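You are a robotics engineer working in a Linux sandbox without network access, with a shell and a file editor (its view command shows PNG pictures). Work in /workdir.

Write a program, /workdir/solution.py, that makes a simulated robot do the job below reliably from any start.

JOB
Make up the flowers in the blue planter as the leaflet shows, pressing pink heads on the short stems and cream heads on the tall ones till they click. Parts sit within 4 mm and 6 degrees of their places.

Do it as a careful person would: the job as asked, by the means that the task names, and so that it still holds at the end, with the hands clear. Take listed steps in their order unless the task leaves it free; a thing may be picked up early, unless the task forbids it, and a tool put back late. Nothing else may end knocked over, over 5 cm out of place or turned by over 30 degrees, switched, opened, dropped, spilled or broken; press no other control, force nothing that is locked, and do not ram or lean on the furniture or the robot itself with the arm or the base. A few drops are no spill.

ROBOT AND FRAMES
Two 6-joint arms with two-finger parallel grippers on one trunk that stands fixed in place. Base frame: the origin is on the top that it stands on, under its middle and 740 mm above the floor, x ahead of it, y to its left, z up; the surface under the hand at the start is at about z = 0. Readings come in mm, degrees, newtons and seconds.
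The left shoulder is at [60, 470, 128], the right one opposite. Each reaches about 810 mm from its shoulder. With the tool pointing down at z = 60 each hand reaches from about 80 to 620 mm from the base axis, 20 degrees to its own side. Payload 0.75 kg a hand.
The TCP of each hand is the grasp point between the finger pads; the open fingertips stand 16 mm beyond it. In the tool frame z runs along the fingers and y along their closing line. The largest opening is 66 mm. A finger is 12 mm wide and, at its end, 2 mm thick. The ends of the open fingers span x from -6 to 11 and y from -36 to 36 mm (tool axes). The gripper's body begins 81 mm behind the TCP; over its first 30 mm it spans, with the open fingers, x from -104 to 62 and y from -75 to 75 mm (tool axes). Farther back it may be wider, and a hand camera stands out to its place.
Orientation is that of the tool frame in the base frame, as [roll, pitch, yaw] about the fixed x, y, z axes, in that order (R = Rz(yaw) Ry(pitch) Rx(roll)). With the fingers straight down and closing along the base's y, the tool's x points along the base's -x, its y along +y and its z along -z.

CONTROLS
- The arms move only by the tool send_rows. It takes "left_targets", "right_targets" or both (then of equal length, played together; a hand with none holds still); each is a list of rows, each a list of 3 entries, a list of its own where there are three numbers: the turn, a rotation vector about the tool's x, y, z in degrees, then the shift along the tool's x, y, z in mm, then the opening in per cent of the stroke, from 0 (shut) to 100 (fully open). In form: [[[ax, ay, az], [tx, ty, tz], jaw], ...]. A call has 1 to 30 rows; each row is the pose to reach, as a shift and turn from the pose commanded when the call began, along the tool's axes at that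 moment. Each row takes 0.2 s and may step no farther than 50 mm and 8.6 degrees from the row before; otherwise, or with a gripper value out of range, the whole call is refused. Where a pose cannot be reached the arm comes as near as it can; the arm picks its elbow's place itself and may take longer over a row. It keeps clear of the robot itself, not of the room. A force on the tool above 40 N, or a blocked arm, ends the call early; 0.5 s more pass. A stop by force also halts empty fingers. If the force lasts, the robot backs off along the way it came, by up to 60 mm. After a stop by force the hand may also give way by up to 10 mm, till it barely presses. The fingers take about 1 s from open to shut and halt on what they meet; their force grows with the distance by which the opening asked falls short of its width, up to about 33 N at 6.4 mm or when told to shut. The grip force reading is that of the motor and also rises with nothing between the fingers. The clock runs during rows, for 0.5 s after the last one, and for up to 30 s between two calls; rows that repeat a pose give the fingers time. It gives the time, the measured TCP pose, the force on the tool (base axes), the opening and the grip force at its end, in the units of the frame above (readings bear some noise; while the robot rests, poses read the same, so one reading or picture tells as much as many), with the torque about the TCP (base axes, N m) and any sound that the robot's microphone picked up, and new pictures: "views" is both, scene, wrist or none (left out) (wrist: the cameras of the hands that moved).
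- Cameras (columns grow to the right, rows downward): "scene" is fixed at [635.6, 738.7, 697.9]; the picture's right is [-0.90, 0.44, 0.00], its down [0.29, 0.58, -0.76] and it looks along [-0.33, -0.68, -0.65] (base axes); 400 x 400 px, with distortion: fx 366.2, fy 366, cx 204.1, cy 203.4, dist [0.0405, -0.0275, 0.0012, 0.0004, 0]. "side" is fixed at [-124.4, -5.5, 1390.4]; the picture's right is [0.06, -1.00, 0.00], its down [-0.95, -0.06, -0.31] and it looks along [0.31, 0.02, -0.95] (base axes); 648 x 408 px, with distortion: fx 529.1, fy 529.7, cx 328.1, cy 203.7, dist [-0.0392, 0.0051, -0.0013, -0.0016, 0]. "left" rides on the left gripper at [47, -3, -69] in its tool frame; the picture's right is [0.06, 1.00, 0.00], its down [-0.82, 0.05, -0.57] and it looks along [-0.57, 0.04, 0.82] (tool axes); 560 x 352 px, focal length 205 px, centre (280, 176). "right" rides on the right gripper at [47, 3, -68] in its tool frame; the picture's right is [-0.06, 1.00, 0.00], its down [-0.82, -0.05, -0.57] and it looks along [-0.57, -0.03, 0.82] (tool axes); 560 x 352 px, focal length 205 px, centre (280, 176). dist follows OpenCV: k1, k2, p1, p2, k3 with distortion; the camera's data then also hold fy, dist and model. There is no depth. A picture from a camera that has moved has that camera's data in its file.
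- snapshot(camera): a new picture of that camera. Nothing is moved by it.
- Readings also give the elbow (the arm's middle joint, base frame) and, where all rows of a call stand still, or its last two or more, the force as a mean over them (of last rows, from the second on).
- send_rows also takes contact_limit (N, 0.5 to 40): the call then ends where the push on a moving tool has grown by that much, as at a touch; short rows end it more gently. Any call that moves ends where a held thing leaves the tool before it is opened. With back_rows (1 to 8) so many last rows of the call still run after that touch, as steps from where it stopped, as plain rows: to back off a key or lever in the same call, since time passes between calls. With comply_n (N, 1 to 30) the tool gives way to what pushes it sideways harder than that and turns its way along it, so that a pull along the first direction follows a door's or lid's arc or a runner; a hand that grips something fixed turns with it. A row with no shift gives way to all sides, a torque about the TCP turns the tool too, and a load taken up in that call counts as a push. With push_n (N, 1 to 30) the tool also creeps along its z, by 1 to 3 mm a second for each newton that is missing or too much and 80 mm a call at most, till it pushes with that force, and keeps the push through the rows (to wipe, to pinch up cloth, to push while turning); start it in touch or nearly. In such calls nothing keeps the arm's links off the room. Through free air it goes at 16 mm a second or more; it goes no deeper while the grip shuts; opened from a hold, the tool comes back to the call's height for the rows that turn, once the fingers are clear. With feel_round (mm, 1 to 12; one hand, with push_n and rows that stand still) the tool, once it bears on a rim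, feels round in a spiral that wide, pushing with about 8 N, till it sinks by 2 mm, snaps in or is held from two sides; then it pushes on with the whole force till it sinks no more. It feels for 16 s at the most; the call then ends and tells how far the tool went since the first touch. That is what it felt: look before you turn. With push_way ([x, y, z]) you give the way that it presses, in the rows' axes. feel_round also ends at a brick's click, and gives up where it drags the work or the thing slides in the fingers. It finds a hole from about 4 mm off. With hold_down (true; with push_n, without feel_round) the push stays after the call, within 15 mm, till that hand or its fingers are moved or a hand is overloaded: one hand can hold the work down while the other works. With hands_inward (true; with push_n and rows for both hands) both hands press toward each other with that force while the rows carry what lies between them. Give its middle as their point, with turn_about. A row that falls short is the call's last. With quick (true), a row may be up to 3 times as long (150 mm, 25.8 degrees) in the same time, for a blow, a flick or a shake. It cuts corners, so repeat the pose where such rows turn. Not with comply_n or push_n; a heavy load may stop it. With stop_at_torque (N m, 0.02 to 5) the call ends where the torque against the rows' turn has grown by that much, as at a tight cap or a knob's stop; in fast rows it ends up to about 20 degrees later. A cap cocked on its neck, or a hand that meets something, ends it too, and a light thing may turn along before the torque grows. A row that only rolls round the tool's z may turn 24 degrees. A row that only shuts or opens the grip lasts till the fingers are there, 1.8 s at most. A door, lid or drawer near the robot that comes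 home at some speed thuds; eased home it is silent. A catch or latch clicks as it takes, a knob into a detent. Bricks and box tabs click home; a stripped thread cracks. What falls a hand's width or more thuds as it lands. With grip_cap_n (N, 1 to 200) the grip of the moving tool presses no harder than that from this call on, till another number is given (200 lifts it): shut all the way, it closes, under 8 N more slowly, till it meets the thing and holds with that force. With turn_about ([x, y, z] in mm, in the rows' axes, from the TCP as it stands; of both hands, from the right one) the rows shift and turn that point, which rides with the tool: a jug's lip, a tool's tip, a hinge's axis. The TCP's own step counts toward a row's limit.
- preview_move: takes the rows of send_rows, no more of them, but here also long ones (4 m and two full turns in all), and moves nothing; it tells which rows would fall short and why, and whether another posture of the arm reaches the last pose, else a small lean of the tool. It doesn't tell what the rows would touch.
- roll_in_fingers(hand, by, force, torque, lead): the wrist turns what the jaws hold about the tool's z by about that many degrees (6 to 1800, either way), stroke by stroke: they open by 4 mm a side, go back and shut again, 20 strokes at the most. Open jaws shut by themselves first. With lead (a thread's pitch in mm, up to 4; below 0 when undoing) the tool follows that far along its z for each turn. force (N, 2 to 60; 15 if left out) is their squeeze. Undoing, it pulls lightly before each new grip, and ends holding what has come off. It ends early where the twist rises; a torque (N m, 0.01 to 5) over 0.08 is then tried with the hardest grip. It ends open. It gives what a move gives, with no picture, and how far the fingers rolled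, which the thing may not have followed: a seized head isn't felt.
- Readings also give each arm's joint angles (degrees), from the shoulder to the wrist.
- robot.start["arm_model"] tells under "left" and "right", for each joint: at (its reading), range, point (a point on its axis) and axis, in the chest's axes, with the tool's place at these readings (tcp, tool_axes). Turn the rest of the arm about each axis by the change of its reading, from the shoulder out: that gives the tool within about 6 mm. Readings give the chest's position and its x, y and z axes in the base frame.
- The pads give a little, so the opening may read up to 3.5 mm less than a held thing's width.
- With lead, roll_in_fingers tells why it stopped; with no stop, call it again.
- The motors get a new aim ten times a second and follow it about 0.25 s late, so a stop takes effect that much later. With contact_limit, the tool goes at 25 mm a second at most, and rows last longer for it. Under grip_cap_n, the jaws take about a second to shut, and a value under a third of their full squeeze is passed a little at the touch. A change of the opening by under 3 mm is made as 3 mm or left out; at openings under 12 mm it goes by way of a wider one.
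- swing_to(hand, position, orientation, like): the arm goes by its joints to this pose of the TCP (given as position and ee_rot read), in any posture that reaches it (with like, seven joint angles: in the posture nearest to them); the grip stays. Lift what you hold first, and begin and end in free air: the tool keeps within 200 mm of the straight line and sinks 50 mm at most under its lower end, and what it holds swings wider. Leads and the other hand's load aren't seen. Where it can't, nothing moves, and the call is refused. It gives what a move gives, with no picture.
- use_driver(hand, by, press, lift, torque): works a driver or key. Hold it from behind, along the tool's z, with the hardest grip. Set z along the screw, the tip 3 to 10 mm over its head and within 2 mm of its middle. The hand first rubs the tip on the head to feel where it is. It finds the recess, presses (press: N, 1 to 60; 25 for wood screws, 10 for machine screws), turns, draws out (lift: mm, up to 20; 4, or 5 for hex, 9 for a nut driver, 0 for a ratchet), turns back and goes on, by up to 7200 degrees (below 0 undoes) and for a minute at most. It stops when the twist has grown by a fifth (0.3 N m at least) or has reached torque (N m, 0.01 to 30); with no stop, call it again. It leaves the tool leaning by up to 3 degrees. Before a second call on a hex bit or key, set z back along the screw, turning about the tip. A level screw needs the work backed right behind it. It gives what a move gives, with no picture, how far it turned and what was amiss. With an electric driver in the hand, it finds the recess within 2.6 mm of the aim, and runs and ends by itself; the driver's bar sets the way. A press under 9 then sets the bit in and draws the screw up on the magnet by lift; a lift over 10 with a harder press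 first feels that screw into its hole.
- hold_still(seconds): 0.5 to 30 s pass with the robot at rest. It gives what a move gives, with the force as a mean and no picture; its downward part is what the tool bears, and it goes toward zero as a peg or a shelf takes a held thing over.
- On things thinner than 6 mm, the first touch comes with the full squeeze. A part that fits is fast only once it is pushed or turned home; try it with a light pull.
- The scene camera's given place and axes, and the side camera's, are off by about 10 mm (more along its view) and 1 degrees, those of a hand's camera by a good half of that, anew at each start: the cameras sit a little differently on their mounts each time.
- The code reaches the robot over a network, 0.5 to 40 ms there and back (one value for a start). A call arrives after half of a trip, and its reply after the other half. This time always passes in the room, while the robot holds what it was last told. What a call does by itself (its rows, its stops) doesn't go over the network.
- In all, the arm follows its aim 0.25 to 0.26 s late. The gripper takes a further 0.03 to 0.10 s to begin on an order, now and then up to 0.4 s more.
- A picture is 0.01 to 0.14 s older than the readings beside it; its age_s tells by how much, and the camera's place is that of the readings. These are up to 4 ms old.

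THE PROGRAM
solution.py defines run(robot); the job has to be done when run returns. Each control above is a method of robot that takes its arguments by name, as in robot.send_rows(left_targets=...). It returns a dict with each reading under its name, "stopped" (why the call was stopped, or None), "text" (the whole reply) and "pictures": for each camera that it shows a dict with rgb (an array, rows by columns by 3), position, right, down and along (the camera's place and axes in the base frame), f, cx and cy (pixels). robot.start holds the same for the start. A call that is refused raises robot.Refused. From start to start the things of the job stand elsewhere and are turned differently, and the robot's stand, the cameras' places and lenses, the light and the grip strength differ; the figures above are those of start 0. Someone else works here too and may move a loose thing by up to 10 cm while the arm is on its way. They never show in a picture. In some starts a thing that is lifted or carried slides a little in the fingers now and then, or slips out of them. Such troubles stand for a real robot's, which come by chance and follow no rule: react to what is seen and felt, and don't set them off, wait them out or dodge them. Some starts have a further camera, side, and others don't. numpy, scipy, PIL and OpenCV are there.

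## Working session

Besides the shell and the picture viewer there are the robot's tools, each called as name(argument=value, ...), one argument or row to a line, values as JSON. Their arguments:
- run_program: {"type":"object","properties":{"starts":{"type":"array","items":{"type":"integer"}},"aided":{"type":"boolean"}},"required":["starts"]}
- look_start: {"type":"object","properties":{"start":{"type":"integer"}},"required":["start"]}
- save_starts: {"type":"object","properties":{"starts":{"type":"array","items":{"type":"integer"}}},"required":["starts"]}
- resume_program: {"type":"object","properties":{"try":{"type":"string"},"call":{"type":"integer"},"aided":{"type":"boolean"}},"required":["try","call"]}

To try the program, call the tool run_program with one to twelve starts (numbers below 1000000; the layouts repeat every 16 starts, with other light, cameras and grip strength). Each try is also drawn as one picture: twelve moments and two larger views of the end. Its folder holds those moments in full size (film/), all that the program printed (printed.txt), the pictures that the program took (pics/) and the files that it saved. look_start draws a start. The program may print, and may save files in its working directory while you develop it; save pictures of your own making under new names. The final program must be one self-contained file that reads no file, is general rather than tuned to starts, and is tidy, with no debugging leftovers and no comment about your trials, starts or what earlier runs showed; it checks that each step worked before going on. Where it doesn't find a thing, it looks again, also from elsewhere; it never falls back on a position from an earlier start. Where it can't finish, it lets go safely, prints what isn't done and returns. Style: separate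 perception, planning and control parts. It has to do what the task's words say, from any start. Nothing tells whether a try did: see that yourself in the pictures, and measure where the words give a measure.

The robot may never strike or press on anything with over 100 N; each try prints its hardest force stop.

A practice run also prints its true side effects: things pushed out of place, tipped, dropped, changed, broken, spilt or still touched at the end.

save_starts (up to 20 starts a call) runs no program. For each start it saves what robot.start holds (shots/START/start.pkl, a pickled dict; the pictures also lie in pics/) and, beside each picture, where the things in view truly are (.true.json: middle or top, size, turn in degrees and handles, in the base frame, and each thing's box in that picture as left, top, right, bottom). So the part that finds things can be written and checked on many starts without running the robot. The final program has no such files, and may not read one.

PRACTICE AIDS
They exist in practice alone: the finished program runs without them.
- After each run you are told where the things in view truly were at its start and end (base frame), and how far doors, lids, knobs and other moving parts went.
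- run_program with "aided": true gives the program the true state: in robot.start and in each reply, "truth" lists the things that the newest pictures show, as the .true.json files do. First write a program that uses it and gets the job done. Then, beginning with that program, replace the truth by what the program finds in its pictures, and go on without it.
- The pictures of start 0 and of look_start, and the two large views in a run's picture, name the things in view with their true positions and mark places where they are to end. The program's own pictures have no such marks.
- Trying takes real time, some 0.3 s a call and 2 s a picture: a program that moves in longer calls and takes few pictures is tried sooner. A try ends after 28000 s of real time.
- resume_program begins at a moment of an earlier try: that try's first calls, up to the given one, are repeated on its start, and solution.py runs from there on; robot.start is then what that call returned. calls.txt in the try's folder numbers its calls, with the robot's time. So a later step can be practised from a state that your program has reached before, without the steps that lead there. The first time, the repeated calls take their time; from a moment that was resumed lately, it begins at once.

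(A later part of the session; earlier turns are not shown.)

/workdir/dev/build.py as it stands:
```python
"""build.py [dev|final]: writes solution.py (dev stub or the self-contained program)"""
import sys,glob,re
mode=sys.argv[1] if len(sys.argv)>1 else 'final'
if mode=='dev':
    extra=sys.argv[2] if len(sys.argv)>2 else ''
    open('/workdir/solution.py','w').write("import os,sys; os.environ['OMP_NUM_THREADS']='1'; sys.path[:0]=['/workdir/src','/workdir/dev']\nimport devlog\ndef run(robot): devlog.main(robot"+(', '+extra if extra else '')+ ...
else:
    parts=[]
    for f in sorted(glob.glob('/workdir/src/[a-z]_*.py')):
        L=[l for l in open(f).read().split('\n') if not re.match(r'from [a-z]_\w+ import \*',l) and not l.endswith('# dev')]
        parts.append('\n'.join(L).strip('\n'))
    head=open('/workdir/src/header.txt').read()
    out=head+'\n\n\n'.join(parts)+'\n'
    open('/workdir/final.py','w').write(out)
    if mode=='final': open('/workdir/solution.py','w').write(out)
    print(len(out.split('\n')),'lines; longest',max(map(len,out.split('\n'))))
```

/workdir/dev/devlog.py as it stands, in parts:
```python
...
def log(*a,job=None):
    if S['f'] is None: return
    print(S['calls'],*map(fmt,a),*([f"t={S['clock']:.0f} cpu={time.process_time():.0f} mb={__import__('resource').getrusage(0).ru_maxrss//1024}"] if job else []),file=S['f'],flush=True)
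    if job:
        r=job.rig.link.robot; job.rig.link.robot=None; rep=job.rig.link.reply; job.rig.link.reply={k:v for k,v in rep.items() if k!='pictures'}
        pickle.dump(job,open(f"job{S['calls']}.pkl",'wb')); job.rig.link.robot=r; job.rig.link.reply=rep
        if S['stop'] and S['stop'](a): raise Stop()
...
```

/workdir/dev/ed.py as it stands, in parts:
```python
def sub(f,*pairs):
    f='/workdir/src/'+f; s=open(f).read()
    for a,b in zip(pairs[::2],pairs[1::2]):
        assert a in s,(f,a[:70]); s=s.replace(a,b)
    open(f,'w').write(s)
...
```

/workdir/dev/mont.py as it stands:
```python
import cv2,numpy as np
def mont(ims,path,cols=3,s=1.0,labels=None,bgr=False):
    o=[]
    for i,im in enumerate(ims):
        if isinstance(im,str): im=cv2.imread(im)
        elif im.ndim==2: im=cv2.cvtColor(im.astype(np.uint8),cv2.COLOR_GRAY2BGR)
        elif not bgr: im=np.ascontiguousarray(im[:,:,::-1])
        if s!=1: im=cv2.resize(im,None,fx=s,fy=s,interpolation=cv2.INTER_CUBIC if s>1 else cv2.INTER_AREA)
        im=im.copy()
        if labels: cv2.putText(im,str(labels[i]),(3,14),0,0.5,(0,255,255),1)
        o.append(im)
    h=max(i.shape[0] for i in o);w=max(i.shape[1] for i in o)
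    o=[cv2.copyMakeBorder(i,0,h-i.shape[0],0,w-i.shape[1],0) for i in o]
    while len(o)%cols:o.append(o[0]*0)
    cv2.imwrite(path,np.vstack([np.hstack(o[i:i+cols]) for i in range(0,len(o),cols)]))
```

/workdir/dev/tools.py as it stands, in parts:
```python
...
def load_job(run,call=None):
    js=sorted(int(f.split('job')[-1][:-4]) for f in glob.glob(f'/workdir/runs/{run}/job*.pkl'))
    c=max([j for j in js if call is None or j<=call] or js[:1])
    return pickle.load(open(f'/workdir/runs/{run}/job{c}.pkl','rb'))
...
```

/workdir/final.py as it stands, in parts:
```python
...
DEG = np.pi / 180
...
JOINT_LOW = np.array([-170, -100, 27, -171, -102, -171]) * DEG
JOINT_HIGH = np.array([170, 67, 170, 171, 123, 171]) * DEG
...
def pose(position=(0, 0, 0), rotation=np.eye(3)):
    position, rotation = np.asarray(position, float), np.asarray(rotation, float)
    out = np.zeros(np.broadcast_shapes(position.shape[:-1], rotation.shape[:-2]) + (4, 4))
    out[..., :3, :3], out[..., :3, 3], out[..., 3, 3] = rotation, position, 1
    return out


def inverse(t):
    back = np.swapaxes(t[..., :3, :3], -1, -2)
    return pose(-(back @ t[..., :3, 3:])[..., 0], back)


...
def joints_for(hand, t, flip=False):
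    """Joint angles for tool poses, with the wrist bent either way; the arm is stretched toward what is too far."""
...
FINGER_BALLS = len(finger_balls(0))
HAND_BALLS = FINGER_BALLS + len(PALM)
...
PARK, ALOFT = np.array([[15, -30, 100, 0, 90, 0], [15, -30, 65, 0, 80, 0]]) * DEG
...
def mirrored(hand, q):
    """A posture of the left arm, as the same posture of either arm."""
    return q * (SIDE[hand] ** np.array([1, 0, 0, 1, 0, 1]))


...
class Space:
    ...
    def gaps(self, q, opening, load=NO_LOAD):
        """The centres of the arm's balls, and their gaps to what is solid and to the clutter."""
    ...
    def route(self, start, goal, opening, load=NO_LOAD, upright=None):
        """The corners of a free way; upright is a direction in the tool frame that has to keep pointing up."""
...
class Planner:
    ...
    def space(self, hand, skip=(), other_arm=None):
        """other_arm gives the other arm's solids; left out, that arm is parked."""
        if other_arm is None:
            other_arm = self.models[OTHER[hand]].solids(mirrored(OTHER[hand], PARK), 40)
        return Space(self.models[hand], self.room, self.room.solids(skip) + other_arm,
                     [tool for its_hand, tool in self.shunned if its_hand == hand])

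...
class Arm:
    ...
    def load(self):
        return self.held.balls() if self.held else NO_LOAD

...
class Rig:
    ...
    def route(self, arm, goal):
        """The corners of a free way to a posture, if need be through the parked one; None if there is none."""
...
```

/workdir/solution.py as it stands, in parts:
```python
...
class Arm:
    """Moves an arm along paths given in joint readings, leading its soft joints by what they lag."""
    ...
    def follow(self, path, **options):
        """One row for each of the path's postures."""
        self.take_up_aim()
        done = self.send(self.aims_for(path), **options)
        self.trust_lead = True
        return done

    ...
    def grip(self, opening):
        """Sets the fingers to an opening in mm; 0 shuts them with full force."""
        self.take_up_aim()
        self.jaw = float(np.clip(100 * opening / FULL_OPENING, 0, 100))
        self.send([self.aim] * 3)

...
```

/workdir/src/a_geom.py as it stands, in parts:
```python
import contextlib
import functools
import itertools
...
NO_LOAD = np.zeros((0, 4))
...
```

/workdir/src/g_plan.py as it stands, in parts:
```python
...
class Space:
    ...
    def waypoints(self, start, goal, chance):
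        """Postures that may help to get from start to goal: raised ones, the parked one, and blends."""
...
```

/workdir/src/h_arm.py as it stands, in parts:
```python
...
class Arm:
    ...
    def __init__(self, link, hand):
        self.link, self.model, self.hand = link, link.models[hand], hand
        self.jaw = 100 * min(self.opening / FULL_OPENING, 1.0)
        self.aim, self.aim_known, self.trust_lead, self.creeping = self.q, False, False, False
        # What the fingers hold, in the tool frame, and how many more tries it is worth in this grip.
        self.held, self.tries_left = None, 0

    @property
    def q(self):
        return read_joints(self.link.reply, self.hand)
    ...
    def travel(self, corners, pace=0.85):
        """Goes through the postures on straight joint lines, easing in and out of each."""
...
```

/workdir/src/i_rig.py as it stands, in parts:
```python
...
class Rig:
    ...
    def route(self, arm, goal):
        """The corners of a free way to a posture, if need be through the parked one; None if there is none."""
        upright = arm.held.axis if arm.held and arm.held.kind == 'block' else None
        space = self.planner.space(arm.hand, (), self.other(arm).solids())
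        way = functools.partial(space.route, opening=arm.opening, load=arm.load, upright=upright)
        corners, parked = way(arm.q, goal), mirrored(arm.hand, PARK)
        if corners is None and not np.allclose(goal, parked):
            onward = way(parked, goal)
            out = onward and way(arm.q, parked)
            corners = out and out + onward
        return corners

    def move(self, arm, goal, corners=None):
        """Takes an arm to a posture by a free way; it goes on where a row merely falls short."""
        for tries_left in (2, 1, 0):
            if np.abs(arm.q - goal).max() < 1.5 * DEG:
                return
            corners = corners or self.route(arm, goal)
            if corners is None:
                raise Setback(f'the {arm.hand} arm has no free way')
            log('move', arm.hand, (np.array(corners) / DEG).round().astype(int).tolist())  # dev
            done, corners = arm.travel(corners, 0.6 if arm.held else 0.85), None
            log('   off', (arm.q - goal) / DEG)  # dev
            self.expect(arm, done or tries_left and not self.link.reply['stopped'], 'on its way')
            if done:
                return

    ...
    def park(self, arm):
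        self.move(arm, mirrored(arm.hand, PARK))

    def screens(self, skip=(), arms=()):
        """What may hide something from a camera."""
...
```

```bash
cd /workdir && sed -n 172,424p src/g_plan.py; cat runs/033_start125/pics/566_right.json | head -c 1200
```

```text
    def route(self, start, goal, opening, load=NO_LOAD, upright=None):
        """The corners of a free way; upright is a direction in the tool frame that has to keep pointing up."""
        ends = self.gaps(np.array([start, goal]), opening, load)

        def free(q, margin):
            centres, hard, soft = self.gaps(q, opening, load)
            gain = margin / 120 * norm(centres[:, None] - ends[0]) - 1.5
            good = np.all([(gap >= np.minimum(margin, (at_ends + gain).min(1))).all(1)
                           for gap, at_ends in ((hard, ends[1]), (soft, ends[2]))], 0)
            return good if upright is None else good & ((self.model.tool(q)[:, :3, :3] @ upright)[:, 2] > 0.93)

        for seed, (margin, wish_for_height) in enumerate(((30, 0), (30, 3), (18, 0), (18, 3), (8, 1))):
            points = self.waypoints(start, goal, np.random.default_rng(seed))
            points = points[free(points, margin) | (np.arange(len(points)) < 2)]
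            low = wish_for_height * np.maximum(1 - self.model.tool(points)[:, 2, 3] / 600, 0)
            lengths, checked = travel_cost(points[:, None], points) * (1 + low + low[:, None]) + 0.2, set()
            while len(checked) < 150:
                far, onward = dijkstra(lengths, indices=1, return_predecessors=True)
                if np.isinf(far[0]):
                    break
                way = [0]
                while way[-1] != 1:
                    way.append(onward[way[-1]])
                legs = [leg for leg in zip(way, way[1:]) if leg not in checked]
                if not legs:
                    return list(points[way[1:]])
                for a, b in legs:
                    checked.add((a, b))
                    count = 3 + int(travel_cost(points[a], points[b]) / (1.7 * DEG))
                    if not free(np.linspace(points[a], points[b], count), margin).all():
                        lengths[a, b] = lengths[b, a] = 0
                        break
        return None


class Goal:
    """Where a part is to be let go: frames, each with a cost; fitted tells that it goes into or onto another."""

    def __init__(self, frames, fitted, costs=0.0):
        self.frames, self.fitted, self.costs = frames, fitted, costs


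class Transfer:
    """How a part gets from where it is to a goal: a pick, perhaps a handover (give, take), and a placing."""

    def __init__(self, goal, pick, place, handover=None):
        self.goal, self.pick, self.place, self.handover = goal, pick, place, handover
        self.cost = pick.cost + place.cost + (sum(motion.cost for motion in handover) / 2 + 4 if handover else 0)


class Sight:
    """Points to be looked at, from one of some ranges and slopes (degrees), the first ones preferred.

    A new view should cross those from the used eyes, differ from the useless ones, and not have the backdrop
    (solids) behind the points. The things in skip hide nothing.
    """

    def __init__(self, points, ranges, slopes, skip=(), backdrop=()):
        self.points, self.ranges, self.slopes, self.skip, self.backdrop = points, ranges, slopes, skip, backdrop
        self.used, self.useless = [], []


def hand_gap_cost(kind, first, seconds):
    """How near two hands come that hold a part with these tool poses."""
    balls = np.vstack([finger_balls(OPENING[family(kind)][0]), finger_balls(HELD_WIDTH[family(kind)][0])] + [PALM])
    fingers, costs = 2 * FINGER_BALLS, []
    for second in seconds:
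        gaps = cdist(carry(first, balls[:, :3]), carry(second, balls[:, :3])) - balls[:, 3] - balls[:, 3:]
        costs.append(squeeze(gaps[:fingers, :fingers].min(), 3, 12) + squeeze(gaps[fingers:, fingers:].min(), 15, 55)
                     + squeeze(min(gaps[fingers:, :fingers].min(), gaps[:fingers, fingers:].min()), 8, 30))
    return np.array(costs)


class Planner:
    """Chooses hands, grips and postures."""

    def __init__(self, models, room):
        self.models, self.room, self.shunned = models, room, []

    def shun(self, *motions):
        """Makes later plans keep away from tool poses in which something has gone wrong."""
        for motion in motions:
            self.shunned.append((motion.hand, self.models[motion.hand].tool(motion.postures[:AT_PART + 1][-1])))

    def space(self, hand, skip=(), other_arm=None):
        """other_arm gives the other arm's solids; left out, that arm is parked."""
        if other_arm is None:
            other_arm = self.models[OTHER[hand]].solids(mirrored(OTHER[hand], PARK), 40)
        return Space(self.models[hand], self.room, self.room.solids(skip) + other_arm,
                     [tool for its_hand, tool in self.shunned if its_hand == hand])

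    @staticmethod
    def spun(thing, step):
        """The frames in which a loose thing may be taken to lie."""
        frame = thing.frame if thing.kind == 'block' else upright_frame(thing.at(0), thing.axis)
        return frame @ spins_for(thing.kind, step)

    def picks(self, hand, thing, fine):
        kind = family(thing.kind)
        motions = self.space(hand, [thing]).motions(self.spun(thing, 7.5 if fine else 15), grips_for(thing.kind, fine),
                                                    PICK_WAY, OPENING[kind][fine], shut=HELD_WIDTH[kind][0])
        for motion in motions:
            motion.cost += motion.grip.hold_cost + fine
        return motions

    def adjusted_pick(self, thing, pick):
        """The pick that is most like an earlier one, for the thing as it is now seen to lie."""
        space = self.space(pick.hand, [thing])
        space.shunned = []
        return space.motions(self.spun(thing, 2), [pick.grip], PICK_WAY, pick.opening, pick.postures[0], 8,
                             HELD_WIDTH[family(thing.kind)][0])[0]

    def all_picks(self, thing):
        """Both hands' ways to pick a thing up; they are sought more finely where none is good."""
        picks = []
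        for fine in (False, True):
            if not any(pick.cost < GOOD_COST / 2 for pick in picks):
                picks += [pick for hand in SIDE for pick in self.picks(hand, thing, fine)]
        return [pick for pick in picks if pick.cost < WORST_COST]

    def pick_cost(self, thing, gone=(), added=()):
        """What the best pick of a thing costs, with some things taken out of the room and others added."""
        present = self.room.things
        self.room.things = [other for other in present if other not in gone] + list(added)
        try:
            return min((pick.cost for pick in self.all_picks(thing)), default=WORST_COST)
        finally:
            self.room.things = present

    def places(self, hand, thing, goal, grips):
        motions = self.space(hand, [thing]).motions(goal.frames, grips, PLACE_WAY, OPENING[family(thing.kind)][1],
                                                    frame_costs=goal.costs)
        for motion in motions:
            motion.cost += motion.grip.fit_cost * goal.fitted
        return motions

    def handover(self, thing, goal, picks, places):
        """The best transfer by one of these picks, a handover in the air, and one of these placings."""
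        kind, skip, spins, pairs = thing.kind, [thing], spins_for(thing.kind, 30), []
        for pick, place in itertools.product(picks, places):
            costs = hand_gap_cost(kind, pick.grip.tool, spins @ place.grip.tool) + place.grip.hold_cost
            pairs += [(pick.cost + place.cost + costs[k], costs[k], pick, place, spins[k]) for k in costs.argsort()[:2]]
        chance = np.random.default_rng(0)
        middles = chance.uniform([200, -260, 150], [430, 260, 340], (700, 3))
        frames = pose(middles, Rotation.random(700, chance).as_matrix()) @ pose(-LENGTH[kind] / 2 * UP)
        load = Thing(kind, np.eye(4)).balls()
        load_cost = squeeze(clearance(self.room.solids(skip), carry(frames, load[:, :3]), 70).min(1), 40, 70)
        opening, best = OPENING[family(kind)][0], None
        for total, gap_cost, pick, place, spin in sorted(pairs, key=lambda pair: pair[0])[:6]:
            if total > (best.cost - 4 if best else WORST_COST):
                break
            (q_give, give_cost), (q_take, take_cost) = (
                self.space(motion.hand, skip, []).costs(stations(frames @ tool, HANDOVER_WAY), opening, None, 15)
                for motion, tool in ((pick, pick.grip.tool), (place, spin @ place.grip.tool)))
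            cost = give_cost + take_cost + load_cost + frames[:, 2, 3] / 300
            for k in cost.argsort()[:20]:
                giver = self.models[pick.hand].solids(q_give[k, -1], opening)
                centres, radii = self.models[place.hand].balls(q_take[k, -1], opening)
                if cost[k] < WORST_COST and min((clearance(giver, centres, 99) - radii)[HAND_BALLS:].min(),
                                                (clearance(giver[2:], centres, 99) - radii).min()) > 40:
                    both = (Motion(pick.hand, pick.grip, opening, q_give[k], cost[k]),
                            Motion(place.hand, place.grip, opening, q_take[k], 2 * gap_cost))
                    best = cheapest([Transfer(goal, pick, place, both)] + [best] * (best is not None))
                    break
        return best

    def transfer(self, thing, goal, picks):
        """The best way to bring a thing to a goal by one of the picks; None if there is none."""
        picks = sorted(picks, key=lambda pick: pick.cost)
        options = []
        for hand in SIDE:
            own = [pick for pick in picks if pick.hand == hand]
            if own:
                places = self.places(hand, thing, goal, [pick.grip for pick in own])
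                options += [Transfer(goal, pick, place) for pick, place in zip(own, places)]
        if thing.kind != 'block' and not any(option.cost < picks[0].cost + 6 for option in options):
            for hand in sorted({OTHER[pick.hand] for pick in picks}):
                places = self.places(hand, thing, goal, grips_for(thing.kind))
                options.append(self.handover(thing, goal, [pick for pick in picks if pick.hand != hand][:24],
                                             sorted(places, key=lambda place: place.cost + place.grip.hold_cost)[:8]))
        return cheapest(option for option in options if option and option.cost < WORST_COST)

    def spare_places(self, thing, near):
        """Goals on bare table, clear of everything else, the roomiest near a point first."""
        spots = lattice([140, -420, 0], [520, 420, 0], 30.0).reshape(-1, 3)
        if family(thing.kind) == 'head':
            lies = [pose()]
        elif thing.kind == 'block':
            lies = pose(rotation=axis_turn(2, np.arange(0, 180, 30) * DEG))
        else:
            lift = 24 if thing.kind == 'sprig' else 6
            lies = [upright_frame(lift * UP - way * LENGTH[thing.kind] / 2, way)
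                    for way in heading(np.arange(8) * 45 * DEG)]
        frames = (pose(spots)[:, None] @ np.array(lies)).reshape(-1, 4, 4)
        balls = Thing(thing.kind, np.eye(4)).balls()
        solids = self.room.solids([thing]) + [self.room.clutter]
        solids += [Solid(planter.frame, PLANTER_SIZE / 2, 40) for planter in self.room.of_kind('planter')]
        gaps = (clearance(solids, carry(frames, balls[:, :3]), 90) - balls[:, 3]).min(1)
        cost = squeeze(gaps, 12, 60) + norm(frames[:, :2, 3] - near[:2]) / 250
        while cost.min() < 5:
            frame = frames[cost.argmin()]
            yield Goal(frame @ spins_for(thing.kind), False)
            cost[cost.argmin()] = np.inf
            cost += 1.5 * np.exp(-(norm(frames[:, :3, 3] - frame[:3, 3]) / 100) ** 2)

    def relay(self, thing, goal, picks):
        """A transfer to a spare place from which the thing can go on to the goal, if one is given."""
        best, was = None, thing.frame
        for spare in itertools.islice(self.spare_places(thing, np.array([300.0, 0])), 5):
            first = self.transfer(thing, spare, picks)
            thing.frame = spare.frames[0]
            second = first and goal and self.transfer(thing, goal, self.all_picks(thing))
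            thing.frame = was
            if first and (second or not goal):
                first.cost += (second.cost if second else 0) + 5
                best = cheapest([first] + [best] * (best is not None))
                if best.cost < cheapest(picks).cost + 12:
                    break
        return best

    def best_transfer(self, thing, goal, picks):
        """Straight to the goal where that goes well, else by way of a spare place."""
        best = self.transfer(thing, goal, picks) if goal and picks else None
        if picks and (best is None or best.cost > cheapest(picks).cost + 12):
            best = cheapest(option for option in (best, self.relay(thing, goal, picks)) if option)
        return best

    def viewpoints(self, hand, sight, screens, other_arm, now):
        """Postures from which a hand's camera has this sight, the best first."""
        target, model = sight.points.mean(0), self.models[hand]
        far, slope, side, roll, off = (grid.ravel() for grid in np.meshgrid(
            sight.ranges, sight.slopes, np.arange(0, 360, 15), np.arange(0, 360, 60), [13, 28]))
        looks = tool_axes(side * DEG, (90 - slope) * DEG, roll * DEG)
        eyes, axes = target - far[:, None] * looks[..., 2], looks @ axis_turn(1, off * DEG)
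        tools = pose(eyes - axes @ model.mount[:3, 3], axes)
        cost = 2.5 * far / sight.ranges[0] + np.abs(slope - sight.slopes[0]) / 20
        for eye in sight.used:
            apart = norm(np.cross(unit((eye - target) * [1, 1, 0.5]), unit((eyes - target) * [1, 1, 0.5])))
            cost += 2 / (0.05 + apart ** 2)
        for eye in sight.useless:
            cost += 8 * np.exp(-(norm(unit(eye - target) - unit(eyes - target)) / (20 * DEG)) ** 2)
        spots, which = np.unique(eyes.round(1), axis=0, return_inverse=True)
        x, y, z = np.moveaxis((sight.points - eyes[:, None]) @ axes, -1, 0)
        down, aside = np.arctan2(-x, z) / DEG, np.abs(y) / np.hypot(x, z)
        past_fingers = (down > 0) & (down < 60) & (aside < np.where(down < 23, 0.9, 0.25))
        cost += 12 * (1 - (in_sight(spots[:, None], sight.points, screens, 2.5)[which] & past_fingers).mean(1))
        if sight.backdrop:
            behind = in_sight(2 * sight.points - spots[:, None], sight.points, sight.backdrop, 2.5)
            cost += 4 * (1 - behind.mean(1))[which]
        q, more = self.space(hand, (), other_arm).costs(tools[:, None], FULL_OPENING, now, 22)
        cost += np.where(more < GOOD_COST, more, np.inf)
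        return [q[k, 0] for k in cost.argsort()[:16:4] if np.isfinite(cost[k])]
{"position": [-183.2, 88.9, 155.7], "right": [-0.0591, 0.4717, 0.8798], "down": [-0.1235, -0.878, 0.4624], "along": [0.9906, -0.0814, 0.1102], "f": 204.7, "cx": 280.0, "cy": 176.0, "age_s": 0.09}
```

```bash
cd /workdir/dev && grep STEP ../runs/031_start29/out.txt | head -12; cat t49.py | head -30; for f in $(ls ../runs/033_start125/pics/*right.json | tail -8); do echo $f $(cut -c1-50 $f); done; grep -n "TRUNK" -A4 ../src/f_room.py | head -20
```

```text
78 STEP block None t=124 cpu=25 mb=450
130 STEP sprig 0 t=263 cpu=50 mb=450
170 STEP sprig 2 t=328 cpu=57 mb=450
216 STEP sprig 4 t=396 cpu=62 mb=450
257 STEP sprig 6 t=460 cpu=67 mb=450
313 STEP short stem 1 t=551 cpu=72 mb=450
360 STEP short stem 3 t=633 cpu=79 mb=450
402 STEP short stem 5 t=697 cpu=85 mb=450
445 STEP pink head 1 t=754 cpu=88 mb=450
497 STEP pink head 3 t=855 cpu=141 mb=450
550 STEP pink head 5 t=930 cpu=146 mb=450
595 STEP tall stem 7 t=989 cpu=148 mb=450
"""why no viewpoint: t49 RUN CALL"""
from tools import *
import g_plan
run,call=sys.argv[1],int(sys.argv[2])
job=load_job(run,call); js=max(int(f.split('job')[-1][:-4]) for f in glob.glob(f'/workdir/runs/{run}/job*.pkl') if int(f.split('job')[-1][:-4])<=call)
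S=stream(run,js,call); set_reply(job,S,call); rig=job.rig
step=next(s for s in STEPS if not job.done.get(s)); place=job.place_of(*step,job.done); print(step)
arm=rig.arms[sys.argv[3]]; watcher=rig.other(arm)
foot=np.array(eval(sys.argv[4])); ax=unit(np.array(eval(sys.argv[5]))); arm.held=Thing(step[0],upright_frame(foot,ax))
ranges,slopes,spots=WATCH[family(place.kind)]
spots=carry(place.base.frame,place.seat+spots)
sight=Sight(np.vstack([spots,carry(arm.tool,arm.held.at(5))]),ranges,slopes,[place.base])
print(sight.points,arm.q/DEG,watcher.q/DEG)
screens=rig.screens(sight.skip,[arm])+rig.room.sheets
oc=Space.costs
def spy(self,tools,*a,**k):
    q,c=oc(self,tools,*a,**k); print('costs',len(c),np.sort(c)[:10]); return q,c
Space.costs=spy
P=rig.planner.viewpoints(watcher.hand,sight,screens,arm.solids(),watcher.q)
for p in P: print((p/DEG).round(),(np.array(rig.route(watcher,p) or [0])/DEG).round().tolist())
if '-v' in sys.argv:
    sp=rig.planner.space(watcher.hand,(),arm.solids()); goal=P[0]
    c,hard,soft=sp.gaps(np.array([watcher.q,goal]),66.0); print('ends',hard.min(1),soft.min(1),hard.argmin(1))
    pts=sp.waypoints(watcher.q,goal,np.random.default_rng(0))[:-60]
    c,hard,soft=sp.gaps(pts,66.0)
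    for p,h,cc in zip(pts[:34],hard,c): print((p/DEG).round(),h.min().round(),h.argmin(),cc[h.argmin()].round())
    line=np.linspace(np.r_[watcher.q[0],ALOFT[1:5],0],np.r_[goal[0],ALOFT[1:5],0],10); print(sp.gaps(line,66.0)[1].min(1))
    line=np.linspace(goal,np.r_[goal[0],PARK[1:3],goal[3:]],14); h=sp.gaps(line,66.0)[1]; print(h.min(1),h.argmin(1),FINGER_BALLS,HAND_BALLS)
../runs/033_start125/pics/469_right.json {"position": [355.4, -168.8, 218.7], "right": [0.1
../runs/033_start125/pics/471_right.json {"position": [371.7, -166.2, 204.3], "right": [0.1
../runs/033_start125/pics/527_right.json {"position": [86.4, 35.6, 204.9], "right": [0.5597
../runs/033_start125/pics/530_right.json {"position": [86.0, 35.6, 204.1], "right": [0.5585
../runs/033_start125/pics/532_right.json {"position": [194.3, 44.1, 178.9], "right": [0.430
../runs/033_start125/pics/536_right.json {"position": [-184.2, 87.3, 158.2], "right": [-0.0
../runs/033_start125/pics/542_right.json {"position": [-183.8, 87.8, 158.1], "right": [-0.0
../runs/033_start125/pics/566_right.json {"position": [-183.2, 88.9, 155.7], "right": [-0.0
127:    TRUNK = [Solid(pose([-78, 0, 310], axis_turn(1, -18 * DEG)), [0, 0, 270], 26),
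128-             Solid(pose([0, 0, 20]), [0, 0, 35], 47), Solid(pose([-125, 0, 650]), [45, 20, 50], 30),
129-             *(Solid(pose(shoulder(hand) * [1, 1, 0]), [78, 78, 8], 14) for hand in SIDE)]
130-
131-    def __init__(self, views):
--
159:        return (self.TRUNK + self.sheets + rack + [self.unknown]
160-                + [solid for thing in self.things if thing not in skip for solid in thing.solids()])
161-
162-    def of_kind(self, kind):
163-        return [thing for thing in self.things if thing.kind == kind]
```

```bash
cd /workdir/dev && cat tools.py | head -30; cat > t50.py <<'E'
from tools import *
import json,time
job=load_job('031_start29',497); rig=job.rig
d=json.load(open('/workdir/runs/033_start125/pics/566_right.json'))
cam=pose(d['position'],np.array([d['right'],d['down'],d['along']]).T)
m=rig.arms['right'].model
tool=cam@inverse(m.given_mount)
for flip in (False,True):
    q=joints_for('right',tool,flip); print(flip,(q/DEG).round())
    sp=rig.planner.space('right')
    c,h,s=sp.gaps(q[None],66.0); print(h.min(),h.argmin(),c[0,h.argmin()].round(),s.min(),FINGER_BALLS,HAND_BALLS, np.sort(h[0,HAND_BALLS:])[:3])
    if np.all((q>JOINT_LOW)&(q<JOINT_HIGH)):
        t=time.process_time(); r=sp.route(q,mirrored('right',PARK),66.0); print(r and (np.array(r)/DEG).round(),time.process_time()-t)
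        t=time.process_time(); r=sp.route(mirrored('right',PARK),q,66.0); print(r and (np.array(r)/DEG).round(),time.process_time()-t)
E
python t50.py; awk '$1>=445 && $1<=500' ../runs/031_start29/out.txt | grep "move\|viewpoint\|SETB" | cut -c1-250
```

```text
import sys,pickle,time,json,glob; sys.path.insert(0,'/workdir/src'); sys.path.insert(0,'/workdir/dev')
import importlib,os
for _m in sorted(os.listdir('/workdir/src')):
    if _m.endswith('.py'): exec(f'from {_m[:-3]} import *')
from mont import mont
np.set_printoptions(linewidth=200,suppress=True,precision=2)
def old_views(run,E=None,tag=''):
    L=pickle.load(open(f'/workdir/runs/{run}/log.pkl','rb')); E=E or {h:ArmModel(h,L[0]) for h in SIDE}; V=[]
    for l in L[1:]:
        for h,p in l.get('pictures',{}).items():
            if h in SIDE and l['tag'].startswith(tag):
                v=View(E,h,l); v.l=l; v.tag=l['tag']; V.append(v)
    return E,V
def open_mask0(v):
    dark=(cv2.blur(v.rgb.max(2),(3,3))<70).astype(np.uint8); dark[:120]=0
    dark=cv2.morphologyEx(dark,cv2.MORPH_OPEN,np.ones((5,5),np.uint8))
    return cv2.dilate(dark,np.ones((3,3),np.uint8))==0
def ortho(v,origin,ex,ey,w,h,res=0.25):
    """picture resampled on a plane: origin at the centre, ex right, ey up"""
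    a=(np.arange(int(w/res))+.5)*res-w/2;b=h/2-(np.arange(int(h/res))+.5)*res
    P=np.array(origin,float)+a[None,:,None]*np.array(ex,float)+b[:,None,None]*np.array(ey,float)
    uv,d=v.project(P); uv[d<1]=-9
    return cv2.remap(v.rgb,uv[...,0].astype(np.float32),uv[...,1].astype(np.float32),cv2.INTER_CUBIC)
def grid(im,w,h,res,step=10,x0=0,y0=0):
    im=im.copy();o=im.copy()
    for x in np.arange(np.ceil((x0-w/2)/step)*step,x0+w/2,step):
        c=int(round((x-x0+w/2)/res-.5));cv2.line(o,(c,0),(c,im.shape[0]),(255,255,255),1);cv2.putText(im,'%d'%x,(c+1,im.shape[0]-3),0,.35,(255,255,0),1)
    for y in np.arange(np.ceil((y0-h/2)/step)*step,y0+h/2,step):
        c=int(round((h/2-(y-y0))/res-.5));cv2.line(o,(0,c),(im.shape[1],c),(255,255,255),1);cv2.putText(im,'%d'%y,(1,c-2),0,.35,(255,255,0),1)
    return cv2.addWeighted(im,.7,o,.3,0)
False [126.  55.  46. -78.  97. 162.]
33.76 50 [-156.   19.  137.] 42.0 56 79 [42. 48. 48.]
None 4.447763925
[[ 26. -29.  60. -45.  70.  28.]
 [132. -12.  51. -61. 104. 151.]
 [142.  32.  63. -52. 109. 157.]
 [126.  55.  46. -78.  97. 162.]] 1.3425191879999998
True [126.  55.  46. 102. -97. -18.]
33.76 50 [-157.   22.  137.] 42.0 56 79 [42. 48. 48.]
[[141.  35.  38.  80. -68. -20.]
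 [141. -24.  77.  42.  -9. -28.]
 [ 35. -23.  74.  42.  33.  -5.]
 [-15. -30. 100.  -0.  90.  -0.]] 4.220007335
[[ 15. -17.  62.  19.  54.  -8.]
 [156.  -5.  27. 108. -66.  -8.]
 [142.  32.  63. 113. -79. -23.]
 [126.  55.  46. 102. -97. -18.]] 1.579558351000001
445 move right [[-15 -30 100 0 90 0]]
447 move left [[-5 -13 132 -47 55 -74] [-10 -29 142 -11 53 42]]
460 move left [[-88 -18 109 1 72 -1]]
462 move right [[77 22 114 148 47 -37]]
463 viewpoint right [  -0. -133.   24.]
467 move right [[77 18 113 145 42 -33] [65 28 106 112 64 101]]
468 viewpoint right [ 113. -116.   29.]
497 move right [[-15 -30 100 0 90 0]]
498 move left [[-75 -28 118 -2 72 -10] [-11 -31 143 8 52 -28]]
```

```bash
cd /workdir/dev && cat ed.py | head -20 && python - <<'E'
from ed import *
sub('g_plan.py',
'''    def route(self, start, goal, opening, load=NO_LOAD, upright=None):
        """The corners of a free way; upright is a direction in the tool frame that has to keep pointing up."""
''','''    def route(self, start, goal, chance, opening, load=NO_LOAD, upright=None, through=None):
        """The corners of a free way, chosen among the postures in through if these are given; None if none is found.

        Upright is a direction in the tool frame that has to keep pointing up.
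        """
''',
'''        for seed, (margin, wish_for_height) in enumerate(((30, 0), (30, 3), (18, 0), (18, 3), (8, 1))):
            points = self.waypoints(start, goal, np.random.default_rng(seed))
''','''        for margin, wish_for_height in ((30, 0), (30, 3), (18, 0), (18, 3), (8, 1)):
            points = np.array([start, goal, *through]) if through else self.waypoints(start, goal, chance)
''',
'while len(checked) < 150:','while len(checked) < max(150, len(through or ()) ** 2):')
sub('i_rig.py',
'''        """The corners of a free way to a posture, if need be through the parked one; None if there is none."""
''','''        """The corners of a free way to a posture, if need be back along the arm's trail; None if there is none."""
''',
'''        way = functools.partial(space.route, opening=arm.opening, load=arm.load, upright=upright)
        corners, parked = way(arm.q, goal), mirrored(arm.hand, PARK)
        if corners is None and not np.allclose(goal, parked):
            onward = way(parked, goal)
            out = onward and way(arm.q, parked)
            corners = out and out + onward
        return corners
''','''        way = functools.partial(space.route, chance=self.chance, opening=arm.opening, load=arm.load, upright=upright)
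        corners, parked = way(arm.q, goal), mirrored(arm.hand, PARK)
        if corners is None:
            onward = way(parked, goal)
            back = onward and (way(arm.q, parked, through=arm.trail) or way(arm.q, parked))
            corners = back and back + onward
        return corners
''',
'''            done, corners = arm.travel(corners, 0.6 if arm.held else 0.85), None
''','''            arm.trail += [arm.q, *corners]
            done, corners = arm.travel(corners, 0.6 if arm.held else 0.85), None
''',
'''        self.move(arm, mirrored(arm.hand, PARK))
''','''        self.move(arm, mirrored(arm.hand, PARK))
        arm.trail.clear()
''')
sub('h_arm.py',
'''        self.held, self.tries_left = None, 0
''','''        self.held, self.tries_left = None, 0
        # The postures that it has gone through since it was last parked.
        self.trail = collections.deque(maxlen=24)
''')
sub('a_geom.py','import contextlib\n','import collections\nimport contextlib\n')
E
cat > t50.py <<'E'
from tools import *
import json,time,collections
job=load_job('031_start29',497); rig=job.rig
d=json.load(open('/workdir/runs/033_start125/pics/566_right.json'))
cam=pose(d['position'],np.array([d['right'],d['down'],d['along']]).T)
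m=rig.arms['right'].model
tool=cam@inverse(m.given_mount)
q=joints_for('right',tool,False); P=mirrored('right',PARK)
sp=rig.planner.space('right'); ch=np.random.default_rng(1)
for i in range(8):
    t=time.process_time(); r=sp.route(q,P,ch,66.0); t1=time.process_time()-t
    r2=sp.route(P,q,ch,66.0)
    t=time.process_time(); r3=r2 and sp.route(q+ch.normal(size=6)*0.5*DEG,P,ch,66.0,through=collections.deque([P,*r2])); print(r and len(r),round(t1,1),r2 and len(r2),r3 and len(r3),round(time.process_time()-t,2))
print(sp.route(P,P,ch,66.0))
E
python t50.py
```

```text
def sub(f,*pairs):
    f='/workdir/src/'+f; s=open(f).read()
    for a,b in zip(pairs[::2],pairs[1::2]):
        assert a in s,(f,a[:70]); s=s.replace(a,b)
    open(f,'w').write(s)
def cut(f,a,b,new=''):
    f='/workdir/src/'+f; s=open(f).read(); i=s.index(a); j=s.index(b,i) if b else len(s)
    open(f,'w').write(s[:i]+new+s[j:])
4 3.1 5 3 0.11
4 1.2 4 3 0.08
4 1.3 None None 0.0
4 4.5 4 3 0.09
4 1.0 4 2 0.07
None 4.2 4 2 0.06
4 1.2 None None 0.0
5 1.1 3 2 0.06
[array([-0.26, -0.52,  1.75, -0.  ,  1.57, -0.  ])]
```

```bash
cd /workdir && cat runs/02[6-9]_*/out.txt runs/03*_*/out.txt | grep SETBACK | cut -d' ' -f3- | cut -c1-80 | sort | uniq -c | sort -rn; grep -l "not in the fingers" runs/*/out.txt; grep -h "heard" runs/02[6-9]_*/out.txt runs/03*_*/out.txt | grep -o "'heard': '[^']*'" | sort | uniq -c; nproc; free -g | head -2
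```

```text
     56 the left arm has no free way
     20 the pink head missed its stem
     20 the left arm was held up on a straight move
     15 the sprig is not where it was
     14 the right arm has no free way
     12 the cream head is not where it was
     11 the cream head missed its stem
     10 the pink head and its place cannot be seen well
     10 no way to take a sprig was found
      8 the fingers did not get round the sprig
      7 the right arm was held up on a straight move
      5 the tall stem has slipped in the fingers
      5 the sprig has slipped in the fingers
      5 the cream head lies otherwise than it seemed
      5 the block did not go into its place
      4 the tall stem and its place cannot be seen well
      4 the left arm was held up on its way
      3 the tall stem is not where it was
      3 the sprig is not in the fingers
      3 the pink head is not where it was
      3 the cream head has swivelled in the fingers
      2 the sprig has swivelled in the fingers
      2 the pink head lies otherwise than it seemed
      2 the pink head has slipped in the fingers
      2 the cream head and its place cannot be seen well
      2 no loose sprig is in sight
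      1 the tall stem did not go into its place
      1 the tall stem did not go into its hole
      1 the sprig is not to be seen in the fingers
      1 the sprig did not go into its place
      1 the sprig and its place cannot be seen well
      1 the short stem has slipped in the fingers
      1 the robot refused a move: it found no way there; nothing moved
      1 the pink head is not to be seen in the fingers
      1 the fingers did not get round the cream head
      1 the cream head has slipped in the fingers
      1 the cream head could not be lifted
      1 no loose cream head is in sight
runs/028_start3/out.txt
runs/030_start28/out.txt
    159 'heard': 'snap'
      1 'heard': 'thud'
      1 'heard': 'thud, thud, thud'
      1 'heard': 'thud, thud, thud, thud'
2
               total        used        free      shared  buff/cache   available
Mem:               3           0           3           0           0           3
```

```bash
cd /workdir && for r in 028_start3 030_start28; do echo == $r; grep -B7 -A3 "not in the fingers" runs/$r/out.txt | grep -v creep | cut -c1-170 | head -40; done; grep -l thud runs/0[23]*/out.txt
```

```text
== 028_start3
79    off [-0.14 -0.44  0.68  0.02 -0.58 -0.08]
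80 confirm sprig 1 118 [ 2.7 -0.5  0.1] [-0.13 -0.98  0.  ]
83 confirm sprig 1 240 [ 2.8 -0.1  0.1] [ 0.17 -0.58  0.  ]
85 confirm sprig 1 121 [ 1.4  0.  -0.2] [-0.11 -0.9   0.  ]
87 closed 11 33.5 [-18.7   0.    1.9] [ 0.99 -0.    0.16]
87 SETBACK the sprig is not in the fingers
88 move left [[-67 38 60 -7 77 60] [15 -30 100 0 90 0]]
89    off [-0.3  -0.05  0.25  0.34 -0.1  -0.38]
89 move right [[45 -8 115 40 50 73]]
--
334 handover 0.58 0.68 [ 0.88 -0.89 -0.17] [ 0.3 -4.4  1. ] [-0.12 -0.59 -0.31]
336 handover 0.45 0.46 [ 0.8 -0.1 -1.2] [ 0.1 -3.9  0.1] [-0.08 -0.77  0.54]
341 closed 16.1 33 [-39.   -0.   34.6] [ 0.81  0.   -0.58]
341 SETBACK the sprig is not in the fingers
341 SETBACK the left arm has no free way
341 HOLD sprig right 5.8 handover 
341 SETBACK the left arm has no free way
== 030_start28
192 closed 2.2 32.6 [47.8 -0.  15.4] [-0.95  0.   -0.32]
193 HOLD sprig left 0.8  
193 move left [[-27 8 103 1 48 -137] [-100 4 130 97 60 -128]]
195    off [ 0.07 -0.13 -0.18 -0.32 -0.08  0.16]
195 SETBACK the sprig is not in the fingers
196    ! send_rows {'heard': 'thud, thud, thud, thud'}
196 move left [[-77 -10 128 66 70 -95] [15 -30 100 0 90 0]]
197    ! send_rows {'heard': 'thud, thud, thud'}
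runs/030_start28/out.txt
runs/032_start27/out.txt
```

```bash
cd /workdir && grep -B9 -A14 "thud" runs/032_start27/out.txt | grep -v "creep\|off" | cut -c1-220; grep -A2 "is not where it was" runs/03[12]*/out.txt | grep SETB | cut -c1-120
```

```text
436 depth 25.1
439 shows short stem 1 115 [-0.   0.2 -1.3]
439 STEP pink head 1 t=735 cpu=70 mb=454
439 PICK pink head [233. 393.  22.] left 0 0.5  
439 move right [[-15 -30 100 0 90 0]]
440 move left [[-91 -26 132 44 74 -19] [-2 -22 139 -17 70 -54]]
443 confirm pink head 0.97 116 [0.52 0.07 0.78] [ 1.6 -0.9  0. ]
445    ! send_rows {'heard': 'thud'}
446 confirm pink head 0 148 [0. 0. 0.] [0. 0. 0.]
448 SETBACK the pink head is not where it was
448 move left [[-2 -28 128 -16 87 -59] [15 -30 100 0 90 0]]
449 move left [[16 -54 134 -17 90 61]]
450 viewpoint left [-97.  96. 237.]
451 move left [[-85 -7 123 31 89 144]]
452 viewpoint left [ -54. -198.  173.]
453 move left [[-35 -15 112 16 97 89]]
454 viewpoint left [ 69.  -0. 260.]
455 move left [[-94 -32 133 24 101 -52]]
runs/031_start20/out.txt:445 SETBACK the pink head is not where it was
runs/031_start30/out.txt:982 SETBACK the cream head is not where it was
runs/031_start31/out.txt:174 SETBACK the sprig is not where it was
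runs/032_start27/out.txt:448 SETBACK the pink head is not where it was
runs/032_start28/out.txt:1107 SETBACK the cream head is not where it was
```

```bash
cd /workdir/dev && cat >> devlog.py <<'E'
def drops(job):
    """lets parts fall on their way, to practise the recovery"""
    import h_arm,zlib
    seed=zlib.crc32(str(job.rig.link.reply['left_position']).encode()); R=np.random.default_rng(seed)
    kinds=['sprig','short stem','pink head','tall stem','cream head']
    plan={k:[int(R.integers(3)),R.uniform(.1,1)] for k in R.choice(kinds,3,replace=False)}
    if R.random()<.4: plan['block']=[0,R.uniform(.1,1)]
    log('DROPS',plan); orig=h_arm.Arm.travel; follow=h_arm.Arm.follow
    def travel(self,corners,pace=.85):
        p=self.held and plan.get(self.held.kind)
        if p:
            p[0]-=1
            if p[0]==-1:
                self.follow=lambda path:follow(self,path[:max(2,int(p[1]*len(path)))])
                orig(self,corners,pace); del self.follow
                log('SETBACK (injected drop)',self.held.kind,(self.tool@self.held.frame)[:3,3].round())
                self.grip(min(self.opening+14,66)); self.grip(0); return False
        return orig(self,corners,pace)
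    h_arm.Arm.travel=travel
E
cd .. && python dev/build.py dev "patch=devlog.drops" && cat solution.py
```

```text
import os,sys; os.environ['OMP_NUM_THREADS']='1'; sys.path[:0]=['/workdir/src','/workdir/dev']
import devlog
def run(robot): devlog.main(robot, patch=devlog.drops)
```

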